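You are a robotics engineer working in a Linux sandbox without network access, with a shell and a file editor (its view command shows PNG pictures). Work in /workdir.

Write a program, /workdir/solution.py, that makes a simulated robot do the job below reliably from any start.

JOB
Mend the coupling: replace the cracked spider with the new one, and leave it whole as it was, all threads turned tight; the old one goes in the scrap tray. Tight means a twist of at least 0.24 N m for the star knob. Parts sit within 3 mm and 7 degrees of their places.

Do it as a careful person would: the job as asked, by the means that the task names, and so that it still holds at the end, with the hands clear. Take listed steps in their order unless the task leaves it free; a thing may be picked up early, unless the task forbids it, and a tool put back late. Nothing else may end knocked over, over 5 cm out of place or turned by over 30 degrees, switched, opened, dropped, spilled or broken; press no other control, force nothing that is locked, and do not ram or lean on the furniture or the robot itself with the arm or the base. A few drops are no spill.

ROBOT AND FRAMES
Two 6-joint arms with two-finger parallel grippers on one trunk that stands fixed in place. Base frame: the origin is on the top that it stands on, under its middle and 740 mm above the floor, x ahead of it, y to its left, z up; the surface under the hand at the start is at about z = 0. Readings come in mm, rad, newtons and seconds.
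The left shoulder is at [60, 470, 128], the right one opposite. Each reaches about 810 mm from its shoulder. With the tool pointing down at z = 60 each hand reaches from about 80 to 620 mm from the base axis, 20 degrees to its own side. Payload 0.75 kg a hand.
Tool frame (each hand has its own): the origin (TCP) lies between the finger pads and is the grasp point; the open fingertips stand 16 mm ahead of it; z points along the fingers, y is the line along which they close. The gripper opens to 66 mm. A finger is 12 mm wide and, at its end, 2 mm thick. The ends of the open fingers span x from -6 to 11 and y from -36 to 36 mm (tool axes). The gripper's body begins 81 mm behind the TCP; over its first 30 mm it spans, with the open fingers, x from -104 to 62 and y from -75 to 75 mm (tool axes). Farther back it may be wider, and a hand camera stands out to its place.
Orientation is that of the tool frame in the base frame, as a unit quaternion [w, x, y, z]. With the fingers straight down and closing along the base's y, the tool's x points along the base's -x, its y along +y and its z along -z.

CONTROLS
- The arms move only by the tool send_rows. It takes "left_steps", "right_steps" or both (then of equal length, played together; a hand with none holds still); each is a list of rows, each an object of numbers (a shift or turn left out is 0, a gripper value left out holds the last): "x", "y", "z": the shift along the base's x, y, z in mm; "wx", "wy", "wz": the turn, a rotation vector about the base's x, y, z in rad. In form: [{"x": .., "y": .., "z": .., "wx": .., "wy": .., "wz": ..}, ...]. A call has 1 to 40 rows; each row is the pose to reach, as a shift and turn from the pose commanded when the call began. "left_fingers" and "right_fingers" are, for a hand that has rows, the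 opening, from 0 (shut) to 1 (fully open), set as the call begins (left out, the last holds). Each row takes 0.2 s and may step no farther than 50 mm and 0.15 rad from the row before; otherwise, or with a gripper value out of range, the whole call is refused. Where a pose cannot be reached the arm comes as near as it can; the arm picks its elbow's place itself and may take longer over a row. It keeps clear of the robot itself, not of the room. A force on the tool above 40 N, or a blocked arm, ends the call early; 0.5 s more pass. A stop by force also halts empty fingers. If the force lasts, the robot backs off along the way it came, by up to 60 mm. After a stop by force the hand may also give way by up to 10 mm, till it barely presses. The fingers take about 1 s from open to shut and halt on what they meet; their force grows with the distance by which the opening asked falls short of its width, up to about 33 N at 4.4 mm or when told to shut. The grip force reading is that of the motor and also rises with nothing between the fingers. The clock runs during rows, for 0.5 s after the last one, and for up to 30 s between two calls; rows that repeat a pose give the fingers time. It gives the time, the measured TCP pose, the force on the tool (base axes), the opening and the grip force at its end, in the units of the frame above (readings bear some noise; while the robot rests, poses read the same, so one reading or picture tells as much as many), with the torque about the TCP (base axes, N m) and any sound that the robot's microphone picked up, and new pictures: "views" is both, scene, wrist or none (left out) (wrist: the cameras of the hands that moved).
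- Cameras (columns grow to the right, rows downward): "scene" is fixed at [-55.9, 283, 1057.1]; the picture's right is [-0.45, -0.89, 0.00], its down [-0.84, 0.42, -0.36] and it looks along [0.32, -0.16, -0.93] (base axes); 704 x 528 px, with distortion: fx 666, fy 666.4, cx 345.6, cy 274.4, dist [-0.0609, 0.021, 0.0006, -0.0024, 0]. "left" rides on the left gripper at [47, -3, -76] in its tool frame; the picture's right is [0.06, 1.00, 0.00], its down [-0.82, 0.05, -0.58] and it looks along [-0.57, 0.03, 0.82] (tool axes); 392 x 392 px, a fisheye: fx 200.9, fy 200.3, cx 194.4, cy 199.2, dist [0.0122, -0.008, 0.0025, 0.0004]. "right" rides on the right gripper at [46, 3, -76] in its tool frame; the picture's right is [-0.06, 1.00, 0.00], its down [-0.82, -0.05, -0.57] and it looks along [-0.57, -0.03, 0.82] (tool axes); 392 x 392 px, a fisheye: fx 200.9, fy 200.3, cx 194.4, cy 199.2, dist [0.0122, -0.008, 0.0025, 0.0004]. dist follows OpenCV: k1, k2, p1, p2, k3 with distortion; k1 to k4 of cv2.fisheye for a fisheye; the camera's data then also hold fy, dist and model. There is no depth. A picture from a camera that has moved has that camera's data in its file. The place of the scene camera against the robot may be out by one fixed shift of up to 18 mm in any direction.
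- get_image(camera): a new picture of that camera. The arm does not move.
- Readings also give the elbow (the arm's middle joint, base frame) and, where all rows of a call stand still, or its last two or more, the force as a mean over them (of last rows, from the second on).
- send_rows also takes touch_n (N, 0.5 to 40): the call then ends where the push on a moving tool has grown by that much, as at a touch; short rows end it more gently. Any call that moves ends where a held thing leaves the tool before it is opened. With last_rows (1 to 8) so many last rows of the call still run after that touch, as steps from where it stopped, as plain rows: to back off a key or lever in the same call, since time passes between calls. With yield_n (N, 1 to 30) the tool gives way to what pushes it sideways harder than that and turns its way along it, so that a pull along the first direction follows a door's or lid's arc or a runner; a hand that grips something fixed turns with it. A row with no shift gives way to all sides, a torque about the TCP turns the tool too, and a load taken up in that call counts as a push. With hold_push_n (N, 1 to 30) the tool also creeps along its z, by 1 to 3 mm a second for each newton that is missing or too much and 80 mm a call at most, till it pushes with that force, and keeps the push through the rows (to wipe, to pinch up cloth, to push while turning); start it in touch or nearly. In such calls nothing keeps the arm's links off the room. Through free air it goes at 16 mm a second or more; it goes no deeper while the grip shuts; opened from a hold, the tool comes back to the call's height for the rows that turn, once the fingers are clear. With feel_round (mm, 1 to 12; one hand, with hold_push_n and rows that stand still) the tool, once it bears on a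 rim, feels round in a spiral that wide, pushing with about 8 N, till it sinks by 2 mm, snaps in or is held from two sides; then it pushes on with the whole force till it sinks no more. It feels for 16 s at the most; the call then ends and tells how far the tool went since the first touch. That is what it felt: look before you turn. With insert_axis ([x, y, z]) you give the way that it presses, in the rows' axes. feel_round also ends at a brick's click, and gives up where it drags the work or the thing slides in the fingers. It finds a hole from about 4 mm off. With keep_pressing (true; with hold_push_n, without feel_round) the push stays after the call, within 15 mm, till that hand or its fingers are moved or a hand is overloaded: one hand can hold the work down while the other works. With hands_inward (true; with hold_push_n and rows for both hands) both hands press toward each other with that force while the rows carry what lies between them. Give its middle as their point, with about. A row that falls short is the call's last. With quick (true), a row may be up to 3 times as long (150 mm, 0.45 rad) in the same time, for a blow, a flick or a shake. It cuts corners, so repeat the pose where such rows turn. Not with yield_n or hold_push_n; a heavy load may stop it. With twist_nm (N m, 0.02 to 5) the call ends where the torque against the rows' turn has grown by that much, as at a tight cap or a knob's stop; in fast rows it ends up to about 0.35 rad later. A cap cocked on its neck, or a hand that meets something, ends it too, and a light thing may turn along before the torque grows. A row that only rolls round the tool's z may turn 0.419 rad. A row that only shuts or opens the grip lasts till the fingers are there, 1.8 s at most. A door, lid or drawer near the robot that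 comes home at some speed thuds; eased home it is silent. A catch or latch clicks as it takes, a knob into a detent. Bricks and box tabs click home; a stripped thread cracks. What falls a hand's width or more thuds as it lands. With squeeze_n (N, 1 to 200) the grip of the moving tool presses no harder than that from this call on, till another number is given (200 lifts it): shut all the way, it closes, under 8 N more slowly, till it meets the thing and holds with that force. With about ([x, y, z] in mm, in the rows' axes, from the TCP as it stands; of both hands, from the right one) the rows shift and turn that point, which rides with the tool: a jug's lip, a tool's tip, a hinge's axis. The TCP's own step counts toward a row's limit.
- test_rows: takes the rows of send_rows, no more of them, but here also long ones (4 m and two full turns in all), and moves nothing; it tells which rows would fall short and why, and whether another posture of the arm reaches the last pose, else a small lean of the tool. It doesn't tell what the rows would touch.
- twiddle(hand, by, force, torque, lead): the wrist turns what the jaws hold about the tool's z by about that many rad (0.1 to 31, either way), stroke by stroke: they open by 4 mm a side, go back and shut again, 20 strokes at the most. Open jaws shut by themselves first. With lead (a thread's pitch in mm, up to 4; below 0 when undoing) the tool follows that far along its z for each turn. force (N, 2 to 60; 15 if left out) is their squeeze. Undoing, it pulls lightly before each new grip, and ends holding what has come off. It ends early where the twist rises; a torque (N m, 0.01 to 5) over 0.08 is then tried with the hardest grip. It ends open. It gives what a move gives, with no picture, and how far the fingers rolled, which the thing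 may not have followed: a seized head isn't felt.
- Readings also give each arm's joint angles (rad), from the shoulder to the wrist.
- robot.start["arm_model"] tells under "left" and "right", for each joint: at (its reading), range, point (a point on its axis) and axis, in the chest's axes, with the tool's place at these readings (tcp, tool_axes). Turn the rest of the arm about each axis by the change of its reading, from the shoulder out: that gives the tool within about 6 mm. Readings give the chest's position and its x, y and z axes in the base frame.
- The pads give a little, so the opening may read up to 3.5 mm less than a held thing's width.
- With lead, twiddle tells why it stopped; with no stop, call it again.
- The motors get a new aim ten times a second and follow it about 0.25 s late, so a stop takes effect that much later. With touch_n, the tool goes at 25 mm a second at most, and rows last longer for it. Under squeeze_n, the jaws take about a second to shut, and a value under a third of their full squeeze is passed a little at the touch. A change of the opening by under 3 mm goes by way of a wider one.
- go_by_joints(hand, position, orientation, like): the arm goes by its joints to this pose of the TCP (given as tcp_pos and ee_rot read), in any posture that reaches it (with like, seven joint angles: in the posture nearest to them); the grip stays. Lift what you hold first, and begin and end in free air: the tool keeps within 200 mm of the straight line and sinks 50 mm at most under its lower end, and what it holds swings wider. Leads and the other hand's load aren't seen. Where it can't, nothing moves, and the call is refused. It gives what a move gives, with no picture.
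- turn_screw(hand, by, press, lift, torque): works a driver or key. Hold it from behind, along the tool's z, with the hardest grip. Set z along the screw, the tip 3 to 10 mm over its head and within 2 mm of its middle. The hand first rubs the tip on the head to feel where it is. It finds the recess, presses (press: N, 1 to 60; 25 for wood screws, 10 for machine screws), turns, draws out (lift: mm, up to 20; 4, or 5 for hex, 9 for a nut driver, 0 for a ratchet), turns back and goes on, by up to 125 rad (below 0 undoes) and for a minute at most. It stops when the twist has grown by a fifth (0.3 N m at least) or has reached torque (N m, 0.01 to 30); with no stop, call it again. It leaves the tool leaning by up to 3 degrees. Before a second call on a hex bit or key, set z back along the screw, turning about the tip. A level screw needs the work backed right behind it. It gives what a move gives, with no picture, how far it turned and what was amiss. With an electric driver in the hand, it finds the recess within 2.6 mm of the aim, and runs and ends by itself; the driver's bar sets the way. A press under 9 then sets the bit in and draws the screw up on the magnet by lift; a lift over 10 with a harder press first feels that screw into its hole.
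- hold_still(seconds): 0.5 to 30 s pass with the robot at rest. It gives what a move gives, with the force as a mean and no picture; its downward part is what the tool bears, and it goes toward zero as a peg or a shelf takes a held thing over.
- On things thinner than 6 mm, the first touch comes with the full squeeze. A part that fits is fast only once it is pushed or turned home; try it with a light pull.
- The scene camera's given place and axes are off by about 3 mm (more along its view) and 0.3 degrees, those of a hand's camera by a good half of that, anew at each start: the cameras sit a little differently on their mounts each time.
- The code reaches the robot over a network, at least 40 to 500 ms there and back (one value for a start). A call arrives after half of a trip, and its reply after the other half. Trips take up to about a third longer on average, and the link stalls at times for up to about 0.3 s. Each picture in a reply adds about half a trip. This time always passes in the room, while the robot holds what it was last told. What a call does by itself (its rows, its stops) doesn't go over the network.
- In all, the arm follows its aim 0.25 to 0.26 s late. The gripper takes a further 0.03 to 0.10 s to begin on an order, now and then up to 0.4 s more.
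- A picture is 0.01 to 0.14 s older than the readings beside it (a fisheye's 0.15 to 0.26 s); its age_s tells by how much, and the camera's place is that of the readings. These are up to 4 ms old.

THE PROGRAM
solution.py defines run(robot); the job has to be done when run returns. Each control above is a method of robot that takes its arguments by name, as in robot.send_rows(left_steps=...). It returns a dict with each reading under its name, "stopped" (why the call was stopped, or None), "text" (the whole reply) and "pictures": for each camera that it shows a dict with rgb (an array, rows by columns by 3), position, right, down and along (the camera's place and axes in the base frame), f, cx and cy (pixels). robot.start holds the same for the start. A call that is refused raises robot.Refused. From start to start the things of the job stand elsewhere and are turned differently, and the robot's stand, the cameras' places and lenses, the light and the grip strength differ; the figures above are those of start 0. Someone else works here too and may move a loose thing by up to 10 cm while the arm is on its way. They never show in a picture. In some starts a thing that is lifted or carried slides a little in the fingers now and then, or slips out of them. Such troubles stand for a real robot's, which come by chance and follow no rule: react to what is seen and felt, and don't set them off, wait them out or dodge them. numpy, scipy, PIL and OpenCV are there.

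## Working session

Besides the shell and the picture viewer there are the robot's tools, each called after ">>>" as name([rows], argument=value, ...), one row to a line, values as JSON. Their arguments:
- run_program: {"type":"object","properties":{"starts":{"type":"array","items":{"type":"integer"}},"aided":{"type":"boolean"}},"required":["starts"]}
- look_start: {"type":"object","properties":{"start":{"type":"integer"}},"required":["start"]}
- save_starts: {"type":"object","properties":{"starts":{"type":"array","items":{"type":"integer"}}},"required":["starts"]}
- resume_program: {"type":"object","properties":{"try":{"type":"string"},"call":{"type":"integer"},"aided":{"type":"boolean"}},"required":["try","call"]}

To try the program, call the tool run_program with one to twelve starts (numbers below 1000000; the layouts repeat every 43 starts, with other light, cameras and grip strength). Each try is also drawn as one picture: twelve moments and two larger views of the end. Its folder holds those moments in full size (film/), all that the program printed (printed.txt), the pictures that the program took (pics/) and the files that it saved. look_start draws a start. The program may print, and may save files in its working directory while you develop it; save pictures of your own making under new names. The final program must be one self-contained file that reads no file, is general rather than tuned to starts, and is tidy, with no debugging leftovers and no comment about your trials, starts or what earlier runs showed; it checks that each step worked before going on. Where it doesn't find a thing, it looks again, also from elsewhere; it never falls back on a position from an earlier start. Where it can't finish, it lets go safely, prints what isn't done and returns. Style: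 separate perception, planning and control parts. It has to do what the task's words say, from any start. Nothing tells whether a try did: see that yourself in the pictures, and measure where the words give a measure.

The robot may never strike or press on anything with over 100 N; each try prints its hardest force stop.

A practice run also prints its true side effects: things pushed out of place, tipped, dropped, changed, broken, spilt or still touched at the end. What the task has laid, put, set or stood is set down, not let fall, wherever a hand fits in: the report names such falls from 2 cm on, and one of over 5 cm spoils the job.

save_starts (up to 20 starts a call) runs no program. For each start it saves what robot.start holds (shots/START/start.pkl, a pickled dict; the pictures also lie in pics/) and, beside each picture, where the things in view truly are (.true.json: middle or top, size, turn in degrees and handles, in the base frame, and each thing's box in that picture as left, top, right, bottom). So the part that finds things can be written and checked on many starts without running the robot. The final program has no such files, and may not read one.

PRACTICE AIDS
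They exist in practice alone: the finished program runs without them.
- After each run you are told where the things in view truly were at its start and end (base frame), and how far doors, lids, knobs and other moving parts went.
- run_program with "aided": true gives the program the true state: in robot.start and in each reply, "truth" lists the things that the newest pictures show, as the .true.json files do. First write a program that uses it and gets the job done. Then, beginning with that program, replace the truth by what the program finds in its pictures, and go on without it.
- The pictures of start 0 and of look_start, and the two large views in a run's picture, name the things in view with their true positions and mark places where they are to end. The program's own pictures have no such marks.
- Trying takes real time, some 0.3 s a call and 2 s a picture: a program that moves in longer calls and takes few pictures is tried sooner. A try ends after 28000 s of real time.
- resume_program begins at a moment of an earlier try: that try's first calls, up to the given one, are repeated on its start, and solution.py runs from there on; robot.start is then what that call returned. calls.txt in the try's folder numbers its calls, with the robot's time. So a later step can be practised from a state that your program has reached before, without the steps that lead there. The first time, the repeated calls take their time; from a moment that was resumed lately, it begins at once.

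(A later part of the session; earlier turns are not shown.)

>>> run_program(starts=[145,146,147,148,149,151,152,155,156,157,161,162], aided=false)

```text
start 145: the program ran to its end; ended at 1096 s after 541 calls; force stops 0; side effects: none; picture: runs/025_start145/film.png
truly, at the start (base frame, mm): new spider middle [250.0, 261.0, 8.0], turned 180.0 degrees; upper hub middle [245.0, 50.0, 114.0], turned -90.0 degrees; bearing bridge middle [245.0, 50.0, 131.0], turned -90.0 degrees; star knob middle [245.0, 125.0, 148.0], turned -90.0 degrees; star knob middle [245.0, -25.0, 148.0], turned -90.0 degrees; cracked spider middle [245.0, 50.0, 83.0], turned -90.0 degrees; scrap tray top [345.0, -200.0, 4.0], turned -94.0 degrees; leaflet middle [499.0, 282.0, 133.0], turned -69.0 degrees; scrap tray middle [345.0, -200.0, 15.0], turned -94.0 degrees; inner plate middle [305.0, -400.0, 16.0], turned -89.0 degrees; inner plate middle [365.0, -400.0, 16.0], turned -92.0 degrees
truly, at the end (base frame, mm): new spider middle [245.0, 50.0, 83.0], turned 90.0 degrees; upper hub middle [245.0, 50.0, 114.0], turned -90.0 degrees; bearing bridge middle [244.0, 50.0, 131.0], turned -90.0 degrees; star knob middle [245.0, 125.0, 147.0], turned 114.0 degrees; star knob middle [245.0, -25.0, 147.0], turned 7.0 degrees; cracked spider middle [344.0, -200.0, 12.0], turned 175.0 degrees; scrap tray top [345.0, -200.0, 4.0], turned -94.0 degrees; inner plate middle [305.0, -400.0, 16.0], turned -89.0 degrees; pin link middle [210.0, -505.0, 23.0], turned -93.0 degrees; inner plate middle [365.0, -400.0, 16.0], turned -92.0 degrees; plate rest middle [365.0, -400.0, 7.0], turned -90.0 degrees; inner plate middle [425.0, -400.0, 16.0], turned -89.0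 degrees; pin link middle [210.0, -635.0, 23.0], turned -86.0 degrees; bush link middle [415.0, -520.0, 14.0], turned -88.0 degrees; leaflet middle [499.0, 282.0, 133.0], turned -69.0 degrees; scrap tray middle [345.0, -200.0, 15.0], turned -94.0 degrees
The coupling is mended.

start 146: the program ran to its end; ended at 1141 s after 572 calls; force stops 0; side effects: none; picture: runs/025_start146/film.png
truly, at the start (base frame, mm): new spider middle [356.0, 325.0, 8.0], turned 28.0 degrees; upper hub middle [295.0, 50.0, 114.0], turned -90.0 degrees; bearing bridge middle [295.0, 50.0, 131.0], turned -90.0 degrees; star knob middle [295.0, 125.0, 148.0], turned -90.0 degrees; star knob middle [295.0, -25.0, 148.0], turned -90.0 degrees; cracked spider middle [295.0, 50.0, 83.0], turned -90.0 degrees; scrap tray top [283.0, -123.0, 4.0], turned -4.0 degrees; scrap tray middle [283.0, -123.0, 15.0], turned -4.0 degrees; leaflet middle [602.0, 244.0, 133.0], turned -85.0 degrees; inner plate middle [355.0, -400.0, 16.0], turned -89.0 degrees
truly, at the end (base frame, mm): new spider middle [295.0, 50.0, 83.0], turned 90.0 degrees; upper hub middle [295.0, 50.0, 114.0], turned -89.0 degrees; bearing bridge middle [295.0, 51.0, 131.0], turned -90.0 degrees; star knob middle [295.0, 125.0, 147.0], turned 43.0 degrees; star knob middle [295.0, -25.0, 147.0], turned 122.0 degrees; cracked spider middle [283.0, -116.0, 12.0], turned 96.0 degrees; scrap tray top [283.0, -122.0, 4.0], turned -4.0 degrees; pin link middle [260.0, -505.0, 23.0], turned -93.0 degrees; inner plate middle [355.0, -400.0, 16.0], turned -89.0 degrees; inner plate middle [415.0, -400.0, 16.0], turned -92.0 degrees; plate rest middle [415.0, -400.0, 7.0], turned -90.0 degrees;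 pin link middle [260.0, -635.0, 23.0], turned -86.0 degrees; inner plate middle [475.0, -400.0, 16.0], turned -89.0 degrees; bush link middle [465.0, -520.0, 14.0], turned -88.0 degrees; scrap tray middle [283.0, -122.0, 15.0], turned -4.0 degrees; pin cap middle [260.0, -755.0, 8.0], turned 90.0 degrees
The coupling is mended.

start 147: the program ran to its end; ended at 1187 s after 574 calls; force stops 0; side effects: none; picture: runs/025_start147/film.png
truly, at the start (base frame, mm): new spider middle [314.0, 206.0, 8.0], turned 38.0 degrees; upper hub middle [245.0, -50.0, 114.0], turned -90.0 degrees; bearing bridge middle [245.0, -50.0, 131.0], turned -90.0 degrees; star knob middle [245.0, 25.0, 148.0], turned -90.0 degrees; star knob middle [245.0, -125.0, 148.0], turned -90.0 degrees; cracked spider middle [245.0, -50.0, 83.0], turned -90.0 degrees; scrap tray top [345.0, -300.0, 4.0], turned -94.0 degrees; scrap tray middle [345.0, -300.0, 15.0], turned -94.0 degrees; inner plate middle [305.0, -500.0, 16.0], turned -89.0 degrees; inner plate middle [365.0, -500.0, 16.0], turned -92.0 degrees; plate rest middle [365.0, -500.0, 7.0], turned -90.0 degrees; leaflet middle [508.0, 116.0, 133.0], turned -98.0 degrees
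truly, at the end (base frame, mm): new spider middle [245.0, -50.0, 83.0], turned 150.0 degrees; upper hub middle [244.0, -50.0, 114.0], turned -90.0 degrees; bearing bridge middle [245.0, -51.0, 131.0], turned -90.0 degrees; star knob middle [245.0, 25.0, 147.0], turned -5.0 degrees; star knob middle [245.0, -125.0, 147.0], turned 0.0 degrees; cracked spider middle [345.0, -300.0, 12.0], turned 176.0 degrees; scrap tray top [345.0, -300.0, 4.0], turned -94.0 degrees; inner plate middle [305.0, -500.0, 16.0], turned -89.0 degrees; inner plate middle [365.0, -500.0, 16.0], turned -92.0 degrees; plate rest middle [365.0, -500.0, 7.0], turned -90.0 degrees; pin link middle [210.0, -605.0, 23.0], turned -93.0 degrees; scrap tray middle [345.0, -300.0, 15.0], turned -94.0 degrees; inner plate middle [425.0, -500.0, 16.0], turned -89.0 degrees; pin link middle [210.0, -735.0, 23.0], turned -86.0 degrees
The coupling is mended.

start 148: the program ran to its end; ended at 1384 s after 674 calls; force stops 0; side effects: none; picture: runs/025_start148/film.png
truly, at the start (base frame, mm): new spider middle [141.0, -18.0, 8.0], turned -177.0 degrees; upper hub middle [295.0, 0.0, 114.0], turned -90.0 degrees; bearing bridge middle [295.0, 0.0, 131.0], turned -90.0 degrees; star knob middle [295.0, 75.0, 148.0], turned -90.0 degrees; star knob middle [295.0, -75.0, 148.0], turned -90.0 degrees; cracked spider middle [295.0, 0.0, 83.0], turned -90.0 degrees; scrap tray top [395.0, -250.0, 4.0], turned -94.0 degrees; scrap tray middle [395.0, -250.0, 15.0], turned -94.0 degrees; leaflet middle [532.0, 262.0, 133.0], turned -83.0 degrees
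truly, at the end (base frame, mm): new spider middle [243.0, -231.0, 8.0], turned -118.0 degrees; upper hub middle [295.0, 0.0, 112.0], turned -113.0 degrees; bearing bridge middle [295.0, 1.0, 131.0], turned -90.0 degrees; star knob middle [295.0, 75.0, 147.0], turned 0.0 degrees; star knob middle [295.0, -75.0, 147.0], turned -64.0 degrees; cracked spider middle [396.0, -250.0, 12.0], turned 176.0 degrees; scrap tray top [395.0, -250.0, 4.0], turned -94.0 degrees; inner plate middle [355.0, -450.0, 16.0], turned -89.0 degrees; pin link middle [260.0, -555.0, 23.0], turned -93.0 degrees; inner plate middle [415.0, -450.0, 16.0], turned -92.0 degrees; plate rest middle [415.0, -450.0, 7.0], turned -90.0 degrees; inner plate middle [475.0, -450.0, 16.0], turned -89.0 degrees; scrap tray middle [395.0, -250.0, 15.0], turned -94.0 degrees; pin link middle [260.0, -685.0, 23.0], turned -86.0 degrees; bush link middle [465.0, -570.0, 14.0], turned -88.0 degrees; leaflet middle [532.0, 262.0, 133.0], turned -83.0 degrees
The coupling is mended.

start 149: the program ran to its end; ended at 1135 s after 600 calls; force stops 0; side effects: none; picture: runs/025_start149/film.png
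truly, at the start (base frame, mm): new spider middle [187.0, 162.0, 8.0], turned 87.0 degrees; upper hub middle [295.0, 100.0, 114.0], turned -90.0 degrees; bearing bridge middle [295.0, 100.0, 131.0], turned -90.0 degrees; star knob middle [295.0, 175.0, 148.0], turned -90.0 degrees; star knob middle [295.0, 25.0, 148.0], turned -90.0 degrees; cracked spider middle [295.0, 100.0, 83.0], turned -90.0 degrees; scrap tray top [395.0, -150.0, 4.0], turned -94.0 degrees; pin link middle [260.0, -455.0, 23.0], turned -93.0 degrees; inner plate middle [355.0, -350.0, 16.0], turned -89.0 degrees; pin link middle [260.0, -585.0, 23.0], turned -86.0 degrees; inner plate middle [415.0, -350.0, 16.0], turned -92.0 degrees; leaflet middle [583.0, 329.0, 133.0], turned -86.0 degrees; bush link middle [465.0, -470.0, 14.0], turned -88.0 degrees; plate rest middle [415.0, -350.0, 7.0], turned -90.0 degrees; inner plate middle [475.0, -350.0, 16.0], turned -89.0 degrees; bush link middle [469.0, -600.0, 14.0], turned -94.0 degrees
truly, at the end (base frame, mm): new spider middle [295.0, 100.0, 83.0], turned 150.0 degrees; upper hub middle [295.0, 100.0, 114.0], turned -90.0 degrees; bearing bridge middle [294.0, 99.0, 131.0], turned -90.0 degrees; star knob middle [295.0, 175.0, 147.0], turned 111.0 degrees; star knob middle [295.0, 25.0, 147.0], turned -122.0 degrees; cracked spider middle [394.0, -152.0, 12.0], turned 176.0 degrees; scrap tray top [395.0, -150.0, 4.0], turned -94.0 degrees; pin link middle [260.0, -455.0, 23.0], turned -93.0 degrees; inner plate middle [355.0, -350.0, 16.0], turned -89.0 degrees; pin link middle [260.0, -585.0, 23.0], turned -86.0 degrees; inner plate middle [415.0, -350.0, 16.0], turned -92.0 degrees; plate rest middle [415.0, -350.0, 7.0], turned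 -90.0 degrees; bush link middle [465.0, -470.0, 14.0], turned -88.0 degrees; inner plate middle [475.0, -350.0, 16.0], turned -89.0 degrees; pin cap middle [260.0, -705.0, 8.0], turned 90.0 degrees; bush link middle [469.0, -600.0, 14.0], turned -94.0 degrees
The coupling is mended.

start 151: the program ran to its end; ended at 1144 s after 586 calls; force stops 0; side effects: none; picture: runs/025_start151/film.png
truly, at the start (base frame, mm): new spider middle [132.0, 230.0, 8.0], turned -74.0 degrees; upper hub middle [245.0, 50.0, 114.0], turned -90.0 degrees; bearing bridge middle [245.0, 50.0, 131.0], turned -90.0 degrees; star knob middle [245.0, 125.0, 148.0], turned -90.0 degrees; star knob middle [245.0, -25.0, 148.0], turned -90.0 degrees; cracked spider middle [245.0, 50.0, 83.0], turned -90.0 degrees; scrap tray top [345.0, -200.0, 4.0], turned -94.0 degrees; leaflet middle [474.0, 144.0, 133.0], turned -102.0 degrees; scrap tray middle [345.0, -200.0, 15.0], turned -94.0 degrees; inner plate middle [305.0, -400.0, 16.0], turned -89.0 degrees; inner plate middle [365.0, -400.0, 16.0], turned -92.0 degrees
truly, at the end (base frame, mm): new spider middle [245.0, 50.0, 83.0], turned -90.0 degrees; upper hub middle [245.0, 50.0, 114.0], turned -89.0 degrees; bearing bridge middle [245.0, 50.0, 131.0], turned -90.0 degrees; star knob middle [245.0, 125.0, 147.0], turned 119.0 degrees; star knob middle [245.0, -25.0, 147.0], turned 69.0 degrees; cracked spider middle [346.0, -201.0, 12.0], turned -4.0 degrees; scrap tray top [345.0, -200.0, 4.0], turned -94.0 degrees; inner plate middle [305.0, -400.0, 16.0], turned -89.0 degrees; pin link middle [210.0, -505.0, 23.0], turned -93.0 degrees; inner plate middle [365.0, -400.0, 16.0], turned -92.0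 degrees; plate rest middle [365.0, -400.0, 7.0], turned -90.0 degrees; inner plate middle [425.0, -400.0, 16.0], turned -89.0 degrees; pin link middle [210.0, -635.0, 23.0], turned -86.0 degrees; bush link middle [415.0, -520.0, 14.0], turned -88.0 degrees; scrap tray middle [345.0, -200.0, 15.0], turned -94.0 degrees; bush link middle [419.0, -650.0, 14.0], turned -94.0 degrees
The coupling is mended.

start 152: the program ran to its end; ended at 1135 s after 558 calls; force stops 0; side effects: none; picture: runs/025_start152/film.png
truly, at the start (base frame, mm): new spider middle [257.0, -41.0, 8.0], turned 80.0 degrees; upper hub middle [295.0, 100.0, 114.0], turned -90.0 degrees; bearing bridge middle [295.0, 100.0, 131.0], turned -90.0 degrees; star knob middle [295.0, 175.0, 148.0], turned -90.0 degrees; star knob middle [295.0, 25.0, 148.0], turned -90.0 degrees; cracked spider middle [295.0, 100.0, 83.0], turned -90.0 degrees; scrap tray top [395.0, -150.0, 4.0], turned -94.0 degrees; scrap tray middle [395.0, -150.0, 15.0], turned -94.0 degrees; leaflet middle [527.0, 309.0, 133.0], turned -88.0 degrees; inner plate middle [355.0, -350.0, 16.0], turned -89.0 degrees; inner plate middle [415.0, -350.0, 16.0], turned -92.0 degrees; plate rest middle [415.0, -350.0, 7.0], turned -90.0 degrees
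truly, at the end (base frame, mm): new spider middle [295.0, 100.0, 83.0], turned 90.0 degrees; upper hub middle [295.0, 100.0, 114.0], turned -91.0 degrees; bearing bridge middle [295.0, 100.0, 131.0], turned -90.0 degrees; star knob middle [295.0, 175.0, 147.0], turned 5.0 degrees; star knob middle [295.0, 25.0, 147.0], turned -65.0 degrees; cracked spider middle [394.0, -151.0, 12.0], turned 176.0 degrees; scrap tray top [395.0, -150.0, 4.0], turned -94.0 degrees; pin link middle [260.0, -455.0, 23.0], turned -93.0 degrees; inner plate middle [355.0, -350.0, 16.0], turned -89.0 degrees; pin link middle [260.0, -585.0, 23.0], turned -86.0 degrees; inner plate middle [415.0, -350.0, 16.0], turned -92.0 degrees; plate rest middle [415.0, -350.0, 7.0], turned -90.0 degrees; bush link middle [465.0, -470.0, 14.0], turned -88.0 degrees; leaflet middle [527.0, 309.0, 133.0], turned -88.0 degrees; inner plate middle [475.0, -350.0, 16.0], turned -89.0 degrees; pin cap middle [260.0, -705.0, 8.0], turned 90.0 degrees
The coupling is mended.

start 155: the program ran to its end; ended at 1164 s after 608 calls; force stops 0; side effects: none; picture: runs/025_start155/film.png
truly, at the start (base frame, mm): new spider middle [186.0, 249.0, 8.0], turned 173.0 degrees; upper hub middle [245.0, 50.0, 114.0], turned -90.0 degrees; bearing bridge middle [245.0, 50.0, 131.0], turned -90.0 degrees; star knob middle [245.0, 125.0, 148.0], turned -90.0 degrees; star knob middle [245.0, -25.0, 148.0], turned -90.0 degrees; cracked spider middle [245.0, 50.0, 83.0], turned -90.0 degrees; scrap tray top [345.0, -200.0, 4.0], turned -94.0 degrees; leaflet middle [472.0, 227.0, 133.0], turned -104.0 degrees; scrap tray middle [345.0, -200.0, 15.0], turned -94.0 degrees; inner plate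 middle [305.0, -400.0, 16.0], turned -89.0 degrees; inner plate middle [365.0, -400.0, 16.0], turned -92.0 degrees; plate rest middle [365.0, -400.0, 7.0], turned -90.0 degrees
truly, at the end (base frame, mm): new spider middle [245.0, 50.0, 83.0], turned 150.0 degrees; upper hub middle [245.0, 50.0, 114.0], turned -90.0 degrees; bearing bridge middle [245.0, 50.0, 131.0], turned -90.0 degrees; star knob middle [245.0, 125.0, 147.0], turned 122.0 degrees; star knob middle [245.0, -25.0, 147.0], turned 130.0 degrees; cracked spider middle [344.0, -202.0, 12.0], turned -4.0 degrees; scrap tray top [346.0, -199.0, 4.0], turned -94.0 degrees; inner plate middle [305.0, -400.0, 16.0], turned -89.0 degrees; pin link middle [210.0, -505.0, 23.0], turned -93.0 degrees; inner plate middle [365.0, -400.0, 16.0], turned -92.0 degrees; plate rest middle [365.0, -400.0, 7.0], turned -90.0 degrees; inner plate middle [425.0, -400.0, 16.0], turned -89.0 degrees; pin link middle [210.0, -635.0, 23.0], turned -86.0 degrees; bush link middle [415.0, -520.0, 14.0], turned -88.0 degrees; leaflet middle [472.0, 227.0, 133.0], turned -104.0 degrees; scrap tray middle [346.0, -199.0, 15.0], turned -94.0 degrees
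The coupling is mended.

start 156: the program ran to its end; ended at 1211 s after 541 calls; force stops 0; side effects: none; picture: runs/025_start156/film.png
truly, at the start (base frame, mm): new spider middle [116.0, -64.0, 8.0], turned -159.0 degrees; upper hub middle [245.0, -50.0, 114.0], turned -90.0 degrees; bearing bridge middle [245.0, -50.0, 131.0], turned -90.0 degrees; star knob middle [245.0, 25.0, 148.0], turned -90.0 degrees; star knob middle [245.0, -125.0, 148.0], turned -90.0 degrees; cracked spider middle [245.0, -50.0, 83.0], turned -90.0 degrees; scrap tray top [345.0, -300.0, 4.0], turned -94.0 degrees; scrap tray middle [345.0, -300.0, 15.0], turned -94.0 degrees; inner plate middle [305.0, -500.0, 16.0], turned -89.0 degrees; inner plate middle [365.0, -500.0, 16.0], turned -92.0 degrees; plate rest middle [365.0, -500.0, 7.0], turned -90.0 degrees; inner plate middle [425.0, -500.0, 16.0], turned -89.0 degrees; leaflet middle [518.0, 83.0, 133.0], turned -79.0 degrees
truly, at the end (base frame, mm): new spider middle [245.0, -50.0, 83.0], turned -90.0 degrees; upper hub middle [245.0, -50.0, 114.0], turned -90.0 degrees; bearing bridge middle [244.0, -50.0, 131.0], turned -90.0 degrees; star knob middle [245.0, 25.0, 147.0], turned 116.0 degrees; star knob middle [245.0, -125.0, 147.0], turned 125.0 degrees; cracked spider middle [344.0, -301.0, 12.0], turned -174.0 degrees; scrap tray top [346.0, -299.0, 4.0], turned -94.0 degrees; inner plate middle [305.0, -500.0, 16.0], turned -89.0 degrees; inner plate middle [365.0, -500.0, 16.0], turned -92.0 degrees; plate rest middle [365.0, -500.0, 7.0], turned -90.0 degrees; pin link middle [210.0, -605.0, 23.0], turned -93.0 degrees; scrap tray middle [346.0, -299.0, 15.0], turned -94.0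 degrees; inner plate middle [425.0, -500.0, 16.0], turned -89.0 degrees; pin link middle [210.0, -735.0, 23.0], turned -86.0 degrees
The coupling is mended.

start 157: the program ran to its end; ended at 1076 s after 561 calls; force stops 0; side effects: none; picture: runs/025_start157/film.png
truly, at the start (base frame, mm): new spider middle [403.0, 74.0, 8.0], turned 3.0 degrees; upper hub middle [245.0, 50.0, 114.0], turned -90.0 degrees; bearing bridge middle [245.0, 50.0, 131.0], turned -90.0 degrees; star knob middle [245.0, 125.0, 148.0], turned -90.0 degrees; star knob middle [245.0, -25.0, 148.0], turned -90.0 degrees; cracked spider middle [245.0, 50.0, 83.0], turned -90.0 degrees; scrap tray top [345.0, -200.0, 4.0], turned -94.0 degrees; scrap tray middle [345.0, -200.0, 15.0], turned -94.0 degrees; leaflet middle [502.0, 357.0, 133.0], turned -86.0 degrees; inner plate middle [305.0, -400.0, 16.0], turned -89.0 degrees; inner plate middle [365.0, -400.0, 16.0], turned -92.0 degrees
truly, at the end (base frame, mm): new spider middle [245.0, 50.0, 83.0], turned 30.0 degrees; upper hub middle [245.0, 50.0, 114.0], turned -90.0 degrees; bearing bridge middle [245.0, 50.0, 131.0], turned -90.0 degrees; star knob middle [245.0, 125.0, 147.0], turned 117.0 degrees; star knob middle [245.0, -25.0, 147.0], turned 66.0 degrees; cracked spider middle [345.0, -201.0, 12.0], turned 6.0 degrees; scrap tray top [345.0, -200.0, 4.0], turned -94.0 degrees; inner plate middle [305.0, -400.0, 16.0], turned -89.0 degrees; pin link middle [210.0, -505.0, 23.0], turned -93.0 degrees; inner plate middle [365.0, -400.0, 16.0], turned -92.0 degrees; plate rest middle [365.0, -400.0, 7.0], turned -90.0 degrees; inner plate middle [425.0, -400.0, 16.0], turned -89.0 degrees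; pin link middle [210.0, -635.0, 23.0], turned -86.0 degrees; bush link middle [415.0, -520.0, 14.0], turned -88.0 degrees; leaflet middle [502.0, 357.0, 133.0], turned -86.0 degrees; scrap tray middle [345.0, -200.0, 15.0], turned -94.0 degrees
The coupling is mended.

start 161: the program ran to its end; ended at 1103 s after 555 calls; force stops 0; side effects: none; picture: runs/025_start161/film.png
truly, at the start (base frame, mm): new spider middle [217.0, 276.0, 8.0], turned -88.0 degrees; upper hub middle [245.0, 50.0, 114.0], turned -90.0 degrees; bearing bridge middle [245.0, 50.0, 131.0], turned -90.0 degrees; star knob middle [245.0, 125.0, 148.0], turned -90.0 degrees; star knob middle [245.0, -25.0, 148.0], turned -90.0 degrees; cracked spider middle [245.0, 50.0, 83.0], turned -90.0 degrees; scrap tray top [345.0, -200.0, 4.0], turned -94.0 degrees; leaflet middle [458.0, 377.0, 133.0], turned -90.0 degrees; scrap tray middle [345.0, -200.0, 15.0], turned -94.0 degrees; inner plate middle [305.0, -400.0, 16.0], turned -89.0 degrees; inner plate middle [365.0, -400.0, 16.0], turned -92.0 degrees; plate rest middle [365.0, -400.0, 7.0], turned -90.0 degrees
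truly, at the end (base frame, mm): new spider middle [245.0, 50.0, 83.0], turned -90.0 degrees; upper hub middle [245.0, 51.0, 114.0], turned -90.0 degrees; bearing bridge middle [245.0, 50.0, 131.0], turned -90.0 degrees; star knob middle [245.0, 125.0, 147.0], turned 123.0 degrees; star knob middle [245.0, -25.0, 147.0], turned 124.0 degrees; cracked spider middle [344.0, -202.0, 12.0], turned -4.0 degrees; scrap tray top [345.0, -200.0, 4.0], turned -94.0 degrees; inner plate middle [305.0, -400.0, 16.0], turned -89.0 degrees; pin link middle [210.0, -505.0, 23.0], turned -93.0 degrees; leaflet middle [458.0, 377.0, 133.0], turned -90.0 degrees; inner plate middle [365.0, -400.0, 16.0], turned -92.0 degrees; plate rest middle [365.0, -400.0, 7.0], turned -90.0 degrees; inner plate middle [425.0, -400.0, 16.0], turned -89.0 degrees; pin link middle [210.0, -635.0, 23.0], turned -86.0 degrees; bush link middle [415.0, -520.0, 14.0], turned -88.0 degrees; scrap tray middle [345.0, -200.0, 15.0], turned -94.0 degrees
The coupling is mended.

start 162: the program ran to its end; ended at 1099 s after 571 calls; force stops 0; side effects: none; picture: runs/025_start162/film.png
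truly, at the start (base frame, mm): new spider middle [189.0, -54.0, 8.0], turned 1.0 degrees; upper hub middle [295.0, 0.0, 114.0], turned -90.0 degrees; bearing bridge middle [295.0, 0.0, 131.0], turned -90.0 degrees; star knob middle [295.0, 75.0, 148.0], turned -90.0 degrees; star knob middle [295.0, -75.0, 148.0], turned -90.0 degrees; cracked spider middle [295.0, 0.0, 83.0], turned -90.0 degrees; scrap tray top [395.0, -250.0, 4.0], turned -94.0 degrees; leaflet middle [499.0, 278.0, 133.0], turned -101.0 degrees; scrap tray middle [395.0, -250.0, 15.0], turned -94.0 degrees; inner plate middle [355.0, -450.0, 16.0], turned -89.0 degrees; inner plate middle [415.0, -450.0, 16.0], turned -92.0 degrees; plate rest middle [415.0, -450.0, 7.0], turned -90.0 degrees; inner plate middle [475.0, -450.0, 16.0], turned -89.0 degrees
truly, at the end (base frame, mm): new spider middle [295.0, 0.0, 83.0], turned 30.0 degrees; upper hub middle [295.0, 0.0, 114.0], turned -90.0 degrees; bearing bridge middle [295.0, 0.0, 131.0], turned -90.0 degrees; star knob middle [295.0, 75.0, 147.0], turned 123.0 degrees; star knob middle [295.0, -75.0, 147.0], turned 58.0 degrees; cracked spider middle [394.0, -250.0, 12.0], turned 176.0 degrees; scrap tray top [395.0, -250.0, 4.0], turned -94.0 degrees; inner plate middle [355.0, -450.0, 16.0], turned -89.0 degrees; pin link middle [260.0, -555.0, 23.0], turned -93.0 degrees; inner plate middle [415.0, -450.0, 16.0], turned -92.0 degrees; plate rest middle [415.0, -450.0, 7.0], turned -90.0 degrees; leaflet middle [499.0, 278.0, 133.0], turned -101.0 degrees; inner plate middle [475.0, -450.0, 16.0], turned -89.0 degrees; pin link middle [260.0, -685.0, 23.0], turned -86.0 degrees; scrap tray middle [395.0, -250.0, 15.0], turned -94.0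 degrees; bush link middle [465.0, -570.0, 14.0], turned -88.0 degrees
The coupling is mended.
```

```bash
cd /workdir && ls runs/025_start148 && cat runs/025_start148/printed.txt && wc -l runs/025_start148/calls.txt && ls runs/025_start148/pics | wc -l && wc -l src/*.py
```

```text
calls.txt
film
film.png
pics
printed.txt
solution.py
The coupling is mended.
674 runs/025_start148/calls.txt
236
   213 src/a_geometry.py
   117 src/b_parts.py
   225 src/c_edges.py
    63 src/d_hand.py
    93 src/e_find.py
   365 src/f_bench.py
   308 src/g_plan.py
   198 src/h_arm.py
   409 src/i_job.py
   238 src/j_steps.py
  2229 total
```

```bash
cd /workdir && cat src/j_steps.py
```

```text
# ======================================================================================
# Control, part 3: the steps of the repair. Each can be tried again, and then goes on with what is left of it.
# ======================================================================================

STROKE = 300 * DEG    # five lobes of a knob
SNUG, TIGHT = 0.2, 0.5
OUT_OF_THE_WAY = 85.0   # things lower than this are clear of a hand that works at the coupling


class Repair(Worker):
    def steps(self):
        bench = self.bench
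        yield "find the parts", self.survey
        for part in (*bench.knobs, bench.bridge, bench.hub):
            yield f"take off the {part.name}", partial(self.take_off, part)
        yield "put the cracked spider in the scrap tray", partial(self.scrap, bench.old_spider)
        for part in (bench.new_spider, bench.hub, bench.bridge):
            yield f"fit the {part.name}", partial(self.fit, part)
        for knob in bench.knobs:
            yield f"screw the {knob.name} tight", partial(self.screw_on, knob)
        yield "move the hands clear", self.stand_clear

    def at_axis(self):
        """The arm for all work at the coupling's axis, and the yaw at which its fingers keep away from the posts."""
        fixture = self.bench.fixture.pose
        arm = self.nearest_arm(self.bench.seat(self.bench.bridge)[:3, 3])
        azimuth = arm.kinematics.azimuth(fixture[:3, 3])
        return arm, azimuth + wrap(yaw_of(fixture) - azimuth, np.pi)

    # ---- taking apart ----

    def reach_for_knob(self, arm, knob, sense):
        """Get round the knob with as much of the wrist's turn ahead, in this sense, as its lobes allow."""
        back = arm.kinematics.azimuth(knob.position) - sense * (ROLL_LIMIT - 32 * DEG) - yaw_of(knob.pose)
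        self.reach_for(arm, knob, grip_on(KNOB, back - wrap(back, KNOB.symmetry)))
        self.clasp(arm, knob)

    def turn_knob(self, arm, knob, sense, step=ROW_ROLL, push=0.5, **options):
        """One stroke, to the end of the wrist's turn."""
        before = arm.joints[-1]
        arm.ease(UP * sense * push)
        arm.roll(sense * STROKE / 2 - arm.kinematics.roll(arm.tool), step, **options)
        travel = sense * PITCH * abs(arm.joints[-1] - before) / (2 * np.pi)
        knob.pose = upright(knob.position + UP * travel, tool_yaw(arm.tool))
        TRACE('stroke', knob.position[2], arm.tool[:3, 3], arm.twist, arm.force, arm.joints[-1])

    def grip_anew(self, arm, knob, sense):
        arm.roll(-sense * STROKE, opening=KNOB.grip_width + 15, wait=2)
        goal = upright(knob.position, tool_yaw(arm.tool)) @ grip_on(KNOB)
        miss = difference(goal, arm.tool)
        TRACE('back', miss[:3])
        if 1.5 < max(norm(miss[:2]), 0.6 * abs(miss[2])) < 10:
            arm.settle(goal, 1.2, 3)
        if norm(difference(goal, arm.tool)[:3]) > 4.5:
            raise Mishap(f"the hand has strayed from the {knob.name}")
        self.clasp(arm, knob)

    def unscrew(self, arm, knob):
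        self.reach_for_knob(arm, knob, 1)
        for _ in range(14):
            self.turn_knob(arm, knob, 1)
            if knob.position[2] > KNOB.seat_height + KNOB.thread + 0.5:
                height = arm.tool[2, 3]
                arm.rise(7, 3.5)
                TRACE('pull', arm.tool[2, 3] - height, arm.force)
                if arm.tool[2, 3] > height + 3:
                    return self.lift(arm, knob, 14)
                arm.ease()
            self.grip_anew(arm, knob, 1)
        raise Failure(f"the {knob.name} does not come off")

    def lift_out(self, part):
        arm, yaw = self.at_axis()
        self.pick_up(arm, part, grip_on(part.kind, yaw - yaw_of(self.bench.fixture.pose)))

    def take_off(self, part):
        """Get the part off the fixture and onto the bench, where it is not in the hands' way."""
        while part.state != LOOSE or part.corners()[:, 2].max() > OUT_OF_THE_WAY:
            if part.state == LOST:
                self.hunt(part)
            elif part.state == HELD:
                self.park(self.holder(part))
            elif part.state == LOOSE:
                self.fetch(self.nearest_arm(part.middle), part, part.standing.grip_yaws)
            elif part.kind is KNOB:
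                self.unscrew(self.nearest_arm(part.position + UP * 60), part)
            else:
                self.lift_out(part)

    def scrap(self, part):
        tray = self.bench.tray
        if part.state == LOST:
            self.hunt(part)
        if part.state == SEATED:
            arm, yaw = self.at_axis()
            self.travel(arm, tool_pose(part.position + UP * 90, yaw))
            fit = self.bench.match(self.look(arm), part, part.pose, [1.5, 1.5, 5, 0.15, 0.15, 0.1], 6)
            if fit:
                part.seen_at(fit.pose)
            self.lift_out(part)
        if tray.state == LOST:
            self.hunt(tray)
        arm = self.holder(part)
        if arm is None or plan_drop(self.bench, part, arm.grip, arm.kinematics) is None:
            arm = self.nearest_arm(tray.position)
            self.fetch(arm, part, part.kind.grip_yaws)
        for rise, limit in ((2 * HOVER, 25), (HOVER, 6)):
            place = plan_drop(self.bench, part, arm.grip, arm.kinematics)
            if place is None:
                raise Failure("the scrap tray is out of reach")
            self.travel(arm, shifted(place @ inverse(arm.grip), UP * rise))
            self.sight(arm, tray, limit)
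        self.lower(arm, place)
        if np.any(np.abs(apply(inverse(tray.pose), part.position)[:2]) > (40, 25)):
            raise Mishap(f"the {part.name} does not lie in the tray")

    # ---- putting together ----

    def fit(self, part):
        (arm, yaw), seat = self.at_axis(), self.bench.seat(part)
        self.fetch(arm, part, yaw - yaw_of(seat) + np.arange(0, 2 * np.pi - 0.1, part.standing.symmetry))
        self.put_in(arm, seat, yaw)
        self.let_go(arm, part, SEATED)
        self.check_seat(arm, part, 3.0)

    def check_seat(self, arm, part, tolerance):
        """See that the part has stayed in its seat."""
        seat = self.bench.seat(part)
        for _ in range(3):
            part.pose = upright(seat[:3, 3], yaw_of(part.pose if part.kind is KNOB else seat))
            if self.bench.track(self.look(arm), part):
                TRACE('seated', part.name, part.position - seat[:3, 3])
                if norm(part.position - seat[:3, 3]) < tolerance:
                    return
            arm.roll(-np.sign(arm.kinematics.roll(arm.tool)) * 25 * DEG)
        part.state = LOST
        raise Mishap(f"the {part.name} does not sit rightly")

    def screw_on(self, knob):
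        seat = self.bench.seat(knob)
        arm = self.nearest_arm(seat[:3, 3] + UP * 60)
        if knob.state == LOST:
            self.hunt(knob)
        if knob.state != SEATED:
            self.start_on_stud(arm, knob)
        for _ in range(6):
            self.reach_for_knob(arm, knob, -1)
            if self.tighten(arm, knob):
                break
            self.run_down(arm, knob)
        else:
            raise Mishap(f"the {knob.name} does not get tight")
        self.leave_knob(arm)
        if knob.position[2] > seat[2, 3] + 4:
            self.unscrew(arm, knob)
            raise Mishap(f"the {knob.name} bound before it was down")
        self.check_seat(arm, knob, 5.0)

    def start_on_stud(self, arm, knob):
        """Set the knob on its stud, give it a first turn under a light push, and leave it."""
        start = self.bench.seat(knob)[:3, 3] + UP * KNOB.thread
        self.fetch(arm, knob, KNOB.grip_yaws)
        yaw = arm.kinematics.azimuth(start) + STROKE / 2
        self.put_in(arm, upright(start - UP * KNOB.thread, yaw - tool_yaw(inverse(arm.grip))), yaw)
        knob.pose = upright(start)
        self.turn_knob(arm, knob, -1, push=2.5, twist_nm=SNUG, may_stop=True)
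        if (arm.tool @ arm.grip)[2, 3] > start[2] + 3:
            raise Mishap(f"the {knob.name} has not stayed on its stud")
        knob.state, arm.part = SEATED, None
        self.leave_knob(arm)

    def run_down(self, arm, knob):
        """Turn the knob on till its twist rises, or the hand must be placed anew, and leave it."""
        for _ in range(12):
            self.turn_knob(arm, knob, -1, 0.25, twist_nm=SNUG, may_stop=True)
            if arm.unsure:
                break
            self.grip_anew(arm, knob, -1)
        self.leave_knob(arm)

    def tighten(self, arm, knob):
        """Turn on in small steps till the twist is reached. False if the knob still runs freely."""
        arm.ease()
        twists = [0.0]
        while np.mean(twists[-2:]) < TIGHT and len(twists) < (40 if twists[-1] > SNUG else 12):
            arm.roll(-0.035)
            twists.append(arm.twist)
        TRACE('tight', np.array(twists), arm.width, knob.position[2], arm.tool[2, 3], arm.force)
        arm.roll(0.05)
        knob.pose = upright(knob.position, tool_yaw(arm.tool))
        return np.mean(twists[-2:]) >= TIGHT

    def leave_knob(self, arm):
        arm.play([arm.command] * 3, KNOB.grip_width + 15)
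        arm.rise(HOVER)

    def stand_clear(self):
        for arm in sorted(self.arms, key=lambda arm: arm.resting):
            if not arm.resting:
                self.rest(arm)

    def give_up(self):
        """Set down whatever is held, and draw the hands away."""
        for arm in self.arms:
                attempt(self, lambda: arm.part and self.park(arm), 3)
            self.draw_back()
            attempt(self, self.stand_clear, 2)


def attempt(repair, step, tries=8):
    for left in reversed(range(tries)):
        try:
            return step()
        except Mishap as mishap:
            TRACE('MISHAP', mishap)
            if not left:
                raise
            with contextlib.suppress(Mishap):
                repair.draw_back()


def run(robot):
    repair = Repair(robot)
    steps = list(repair.steps())
    for done, (name, step) in enumerate(steps):
        TRACE('STEP', name, repair.arms[0].reply['clock'], repair.arms[1].reply['clock'])
        try:
            attempt(repair, step)
        except Exception as failure:
            TRACE('FAILED', failure, '' if isinstance(failure, Failure) else traceback.format_exc())
            repair.give_up()
            print(f"Stopped, as {failure}. Not done: {'; '.join(name for name, _ in steps[done:])}.")
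            return
    print("The coupling is mended.")
```

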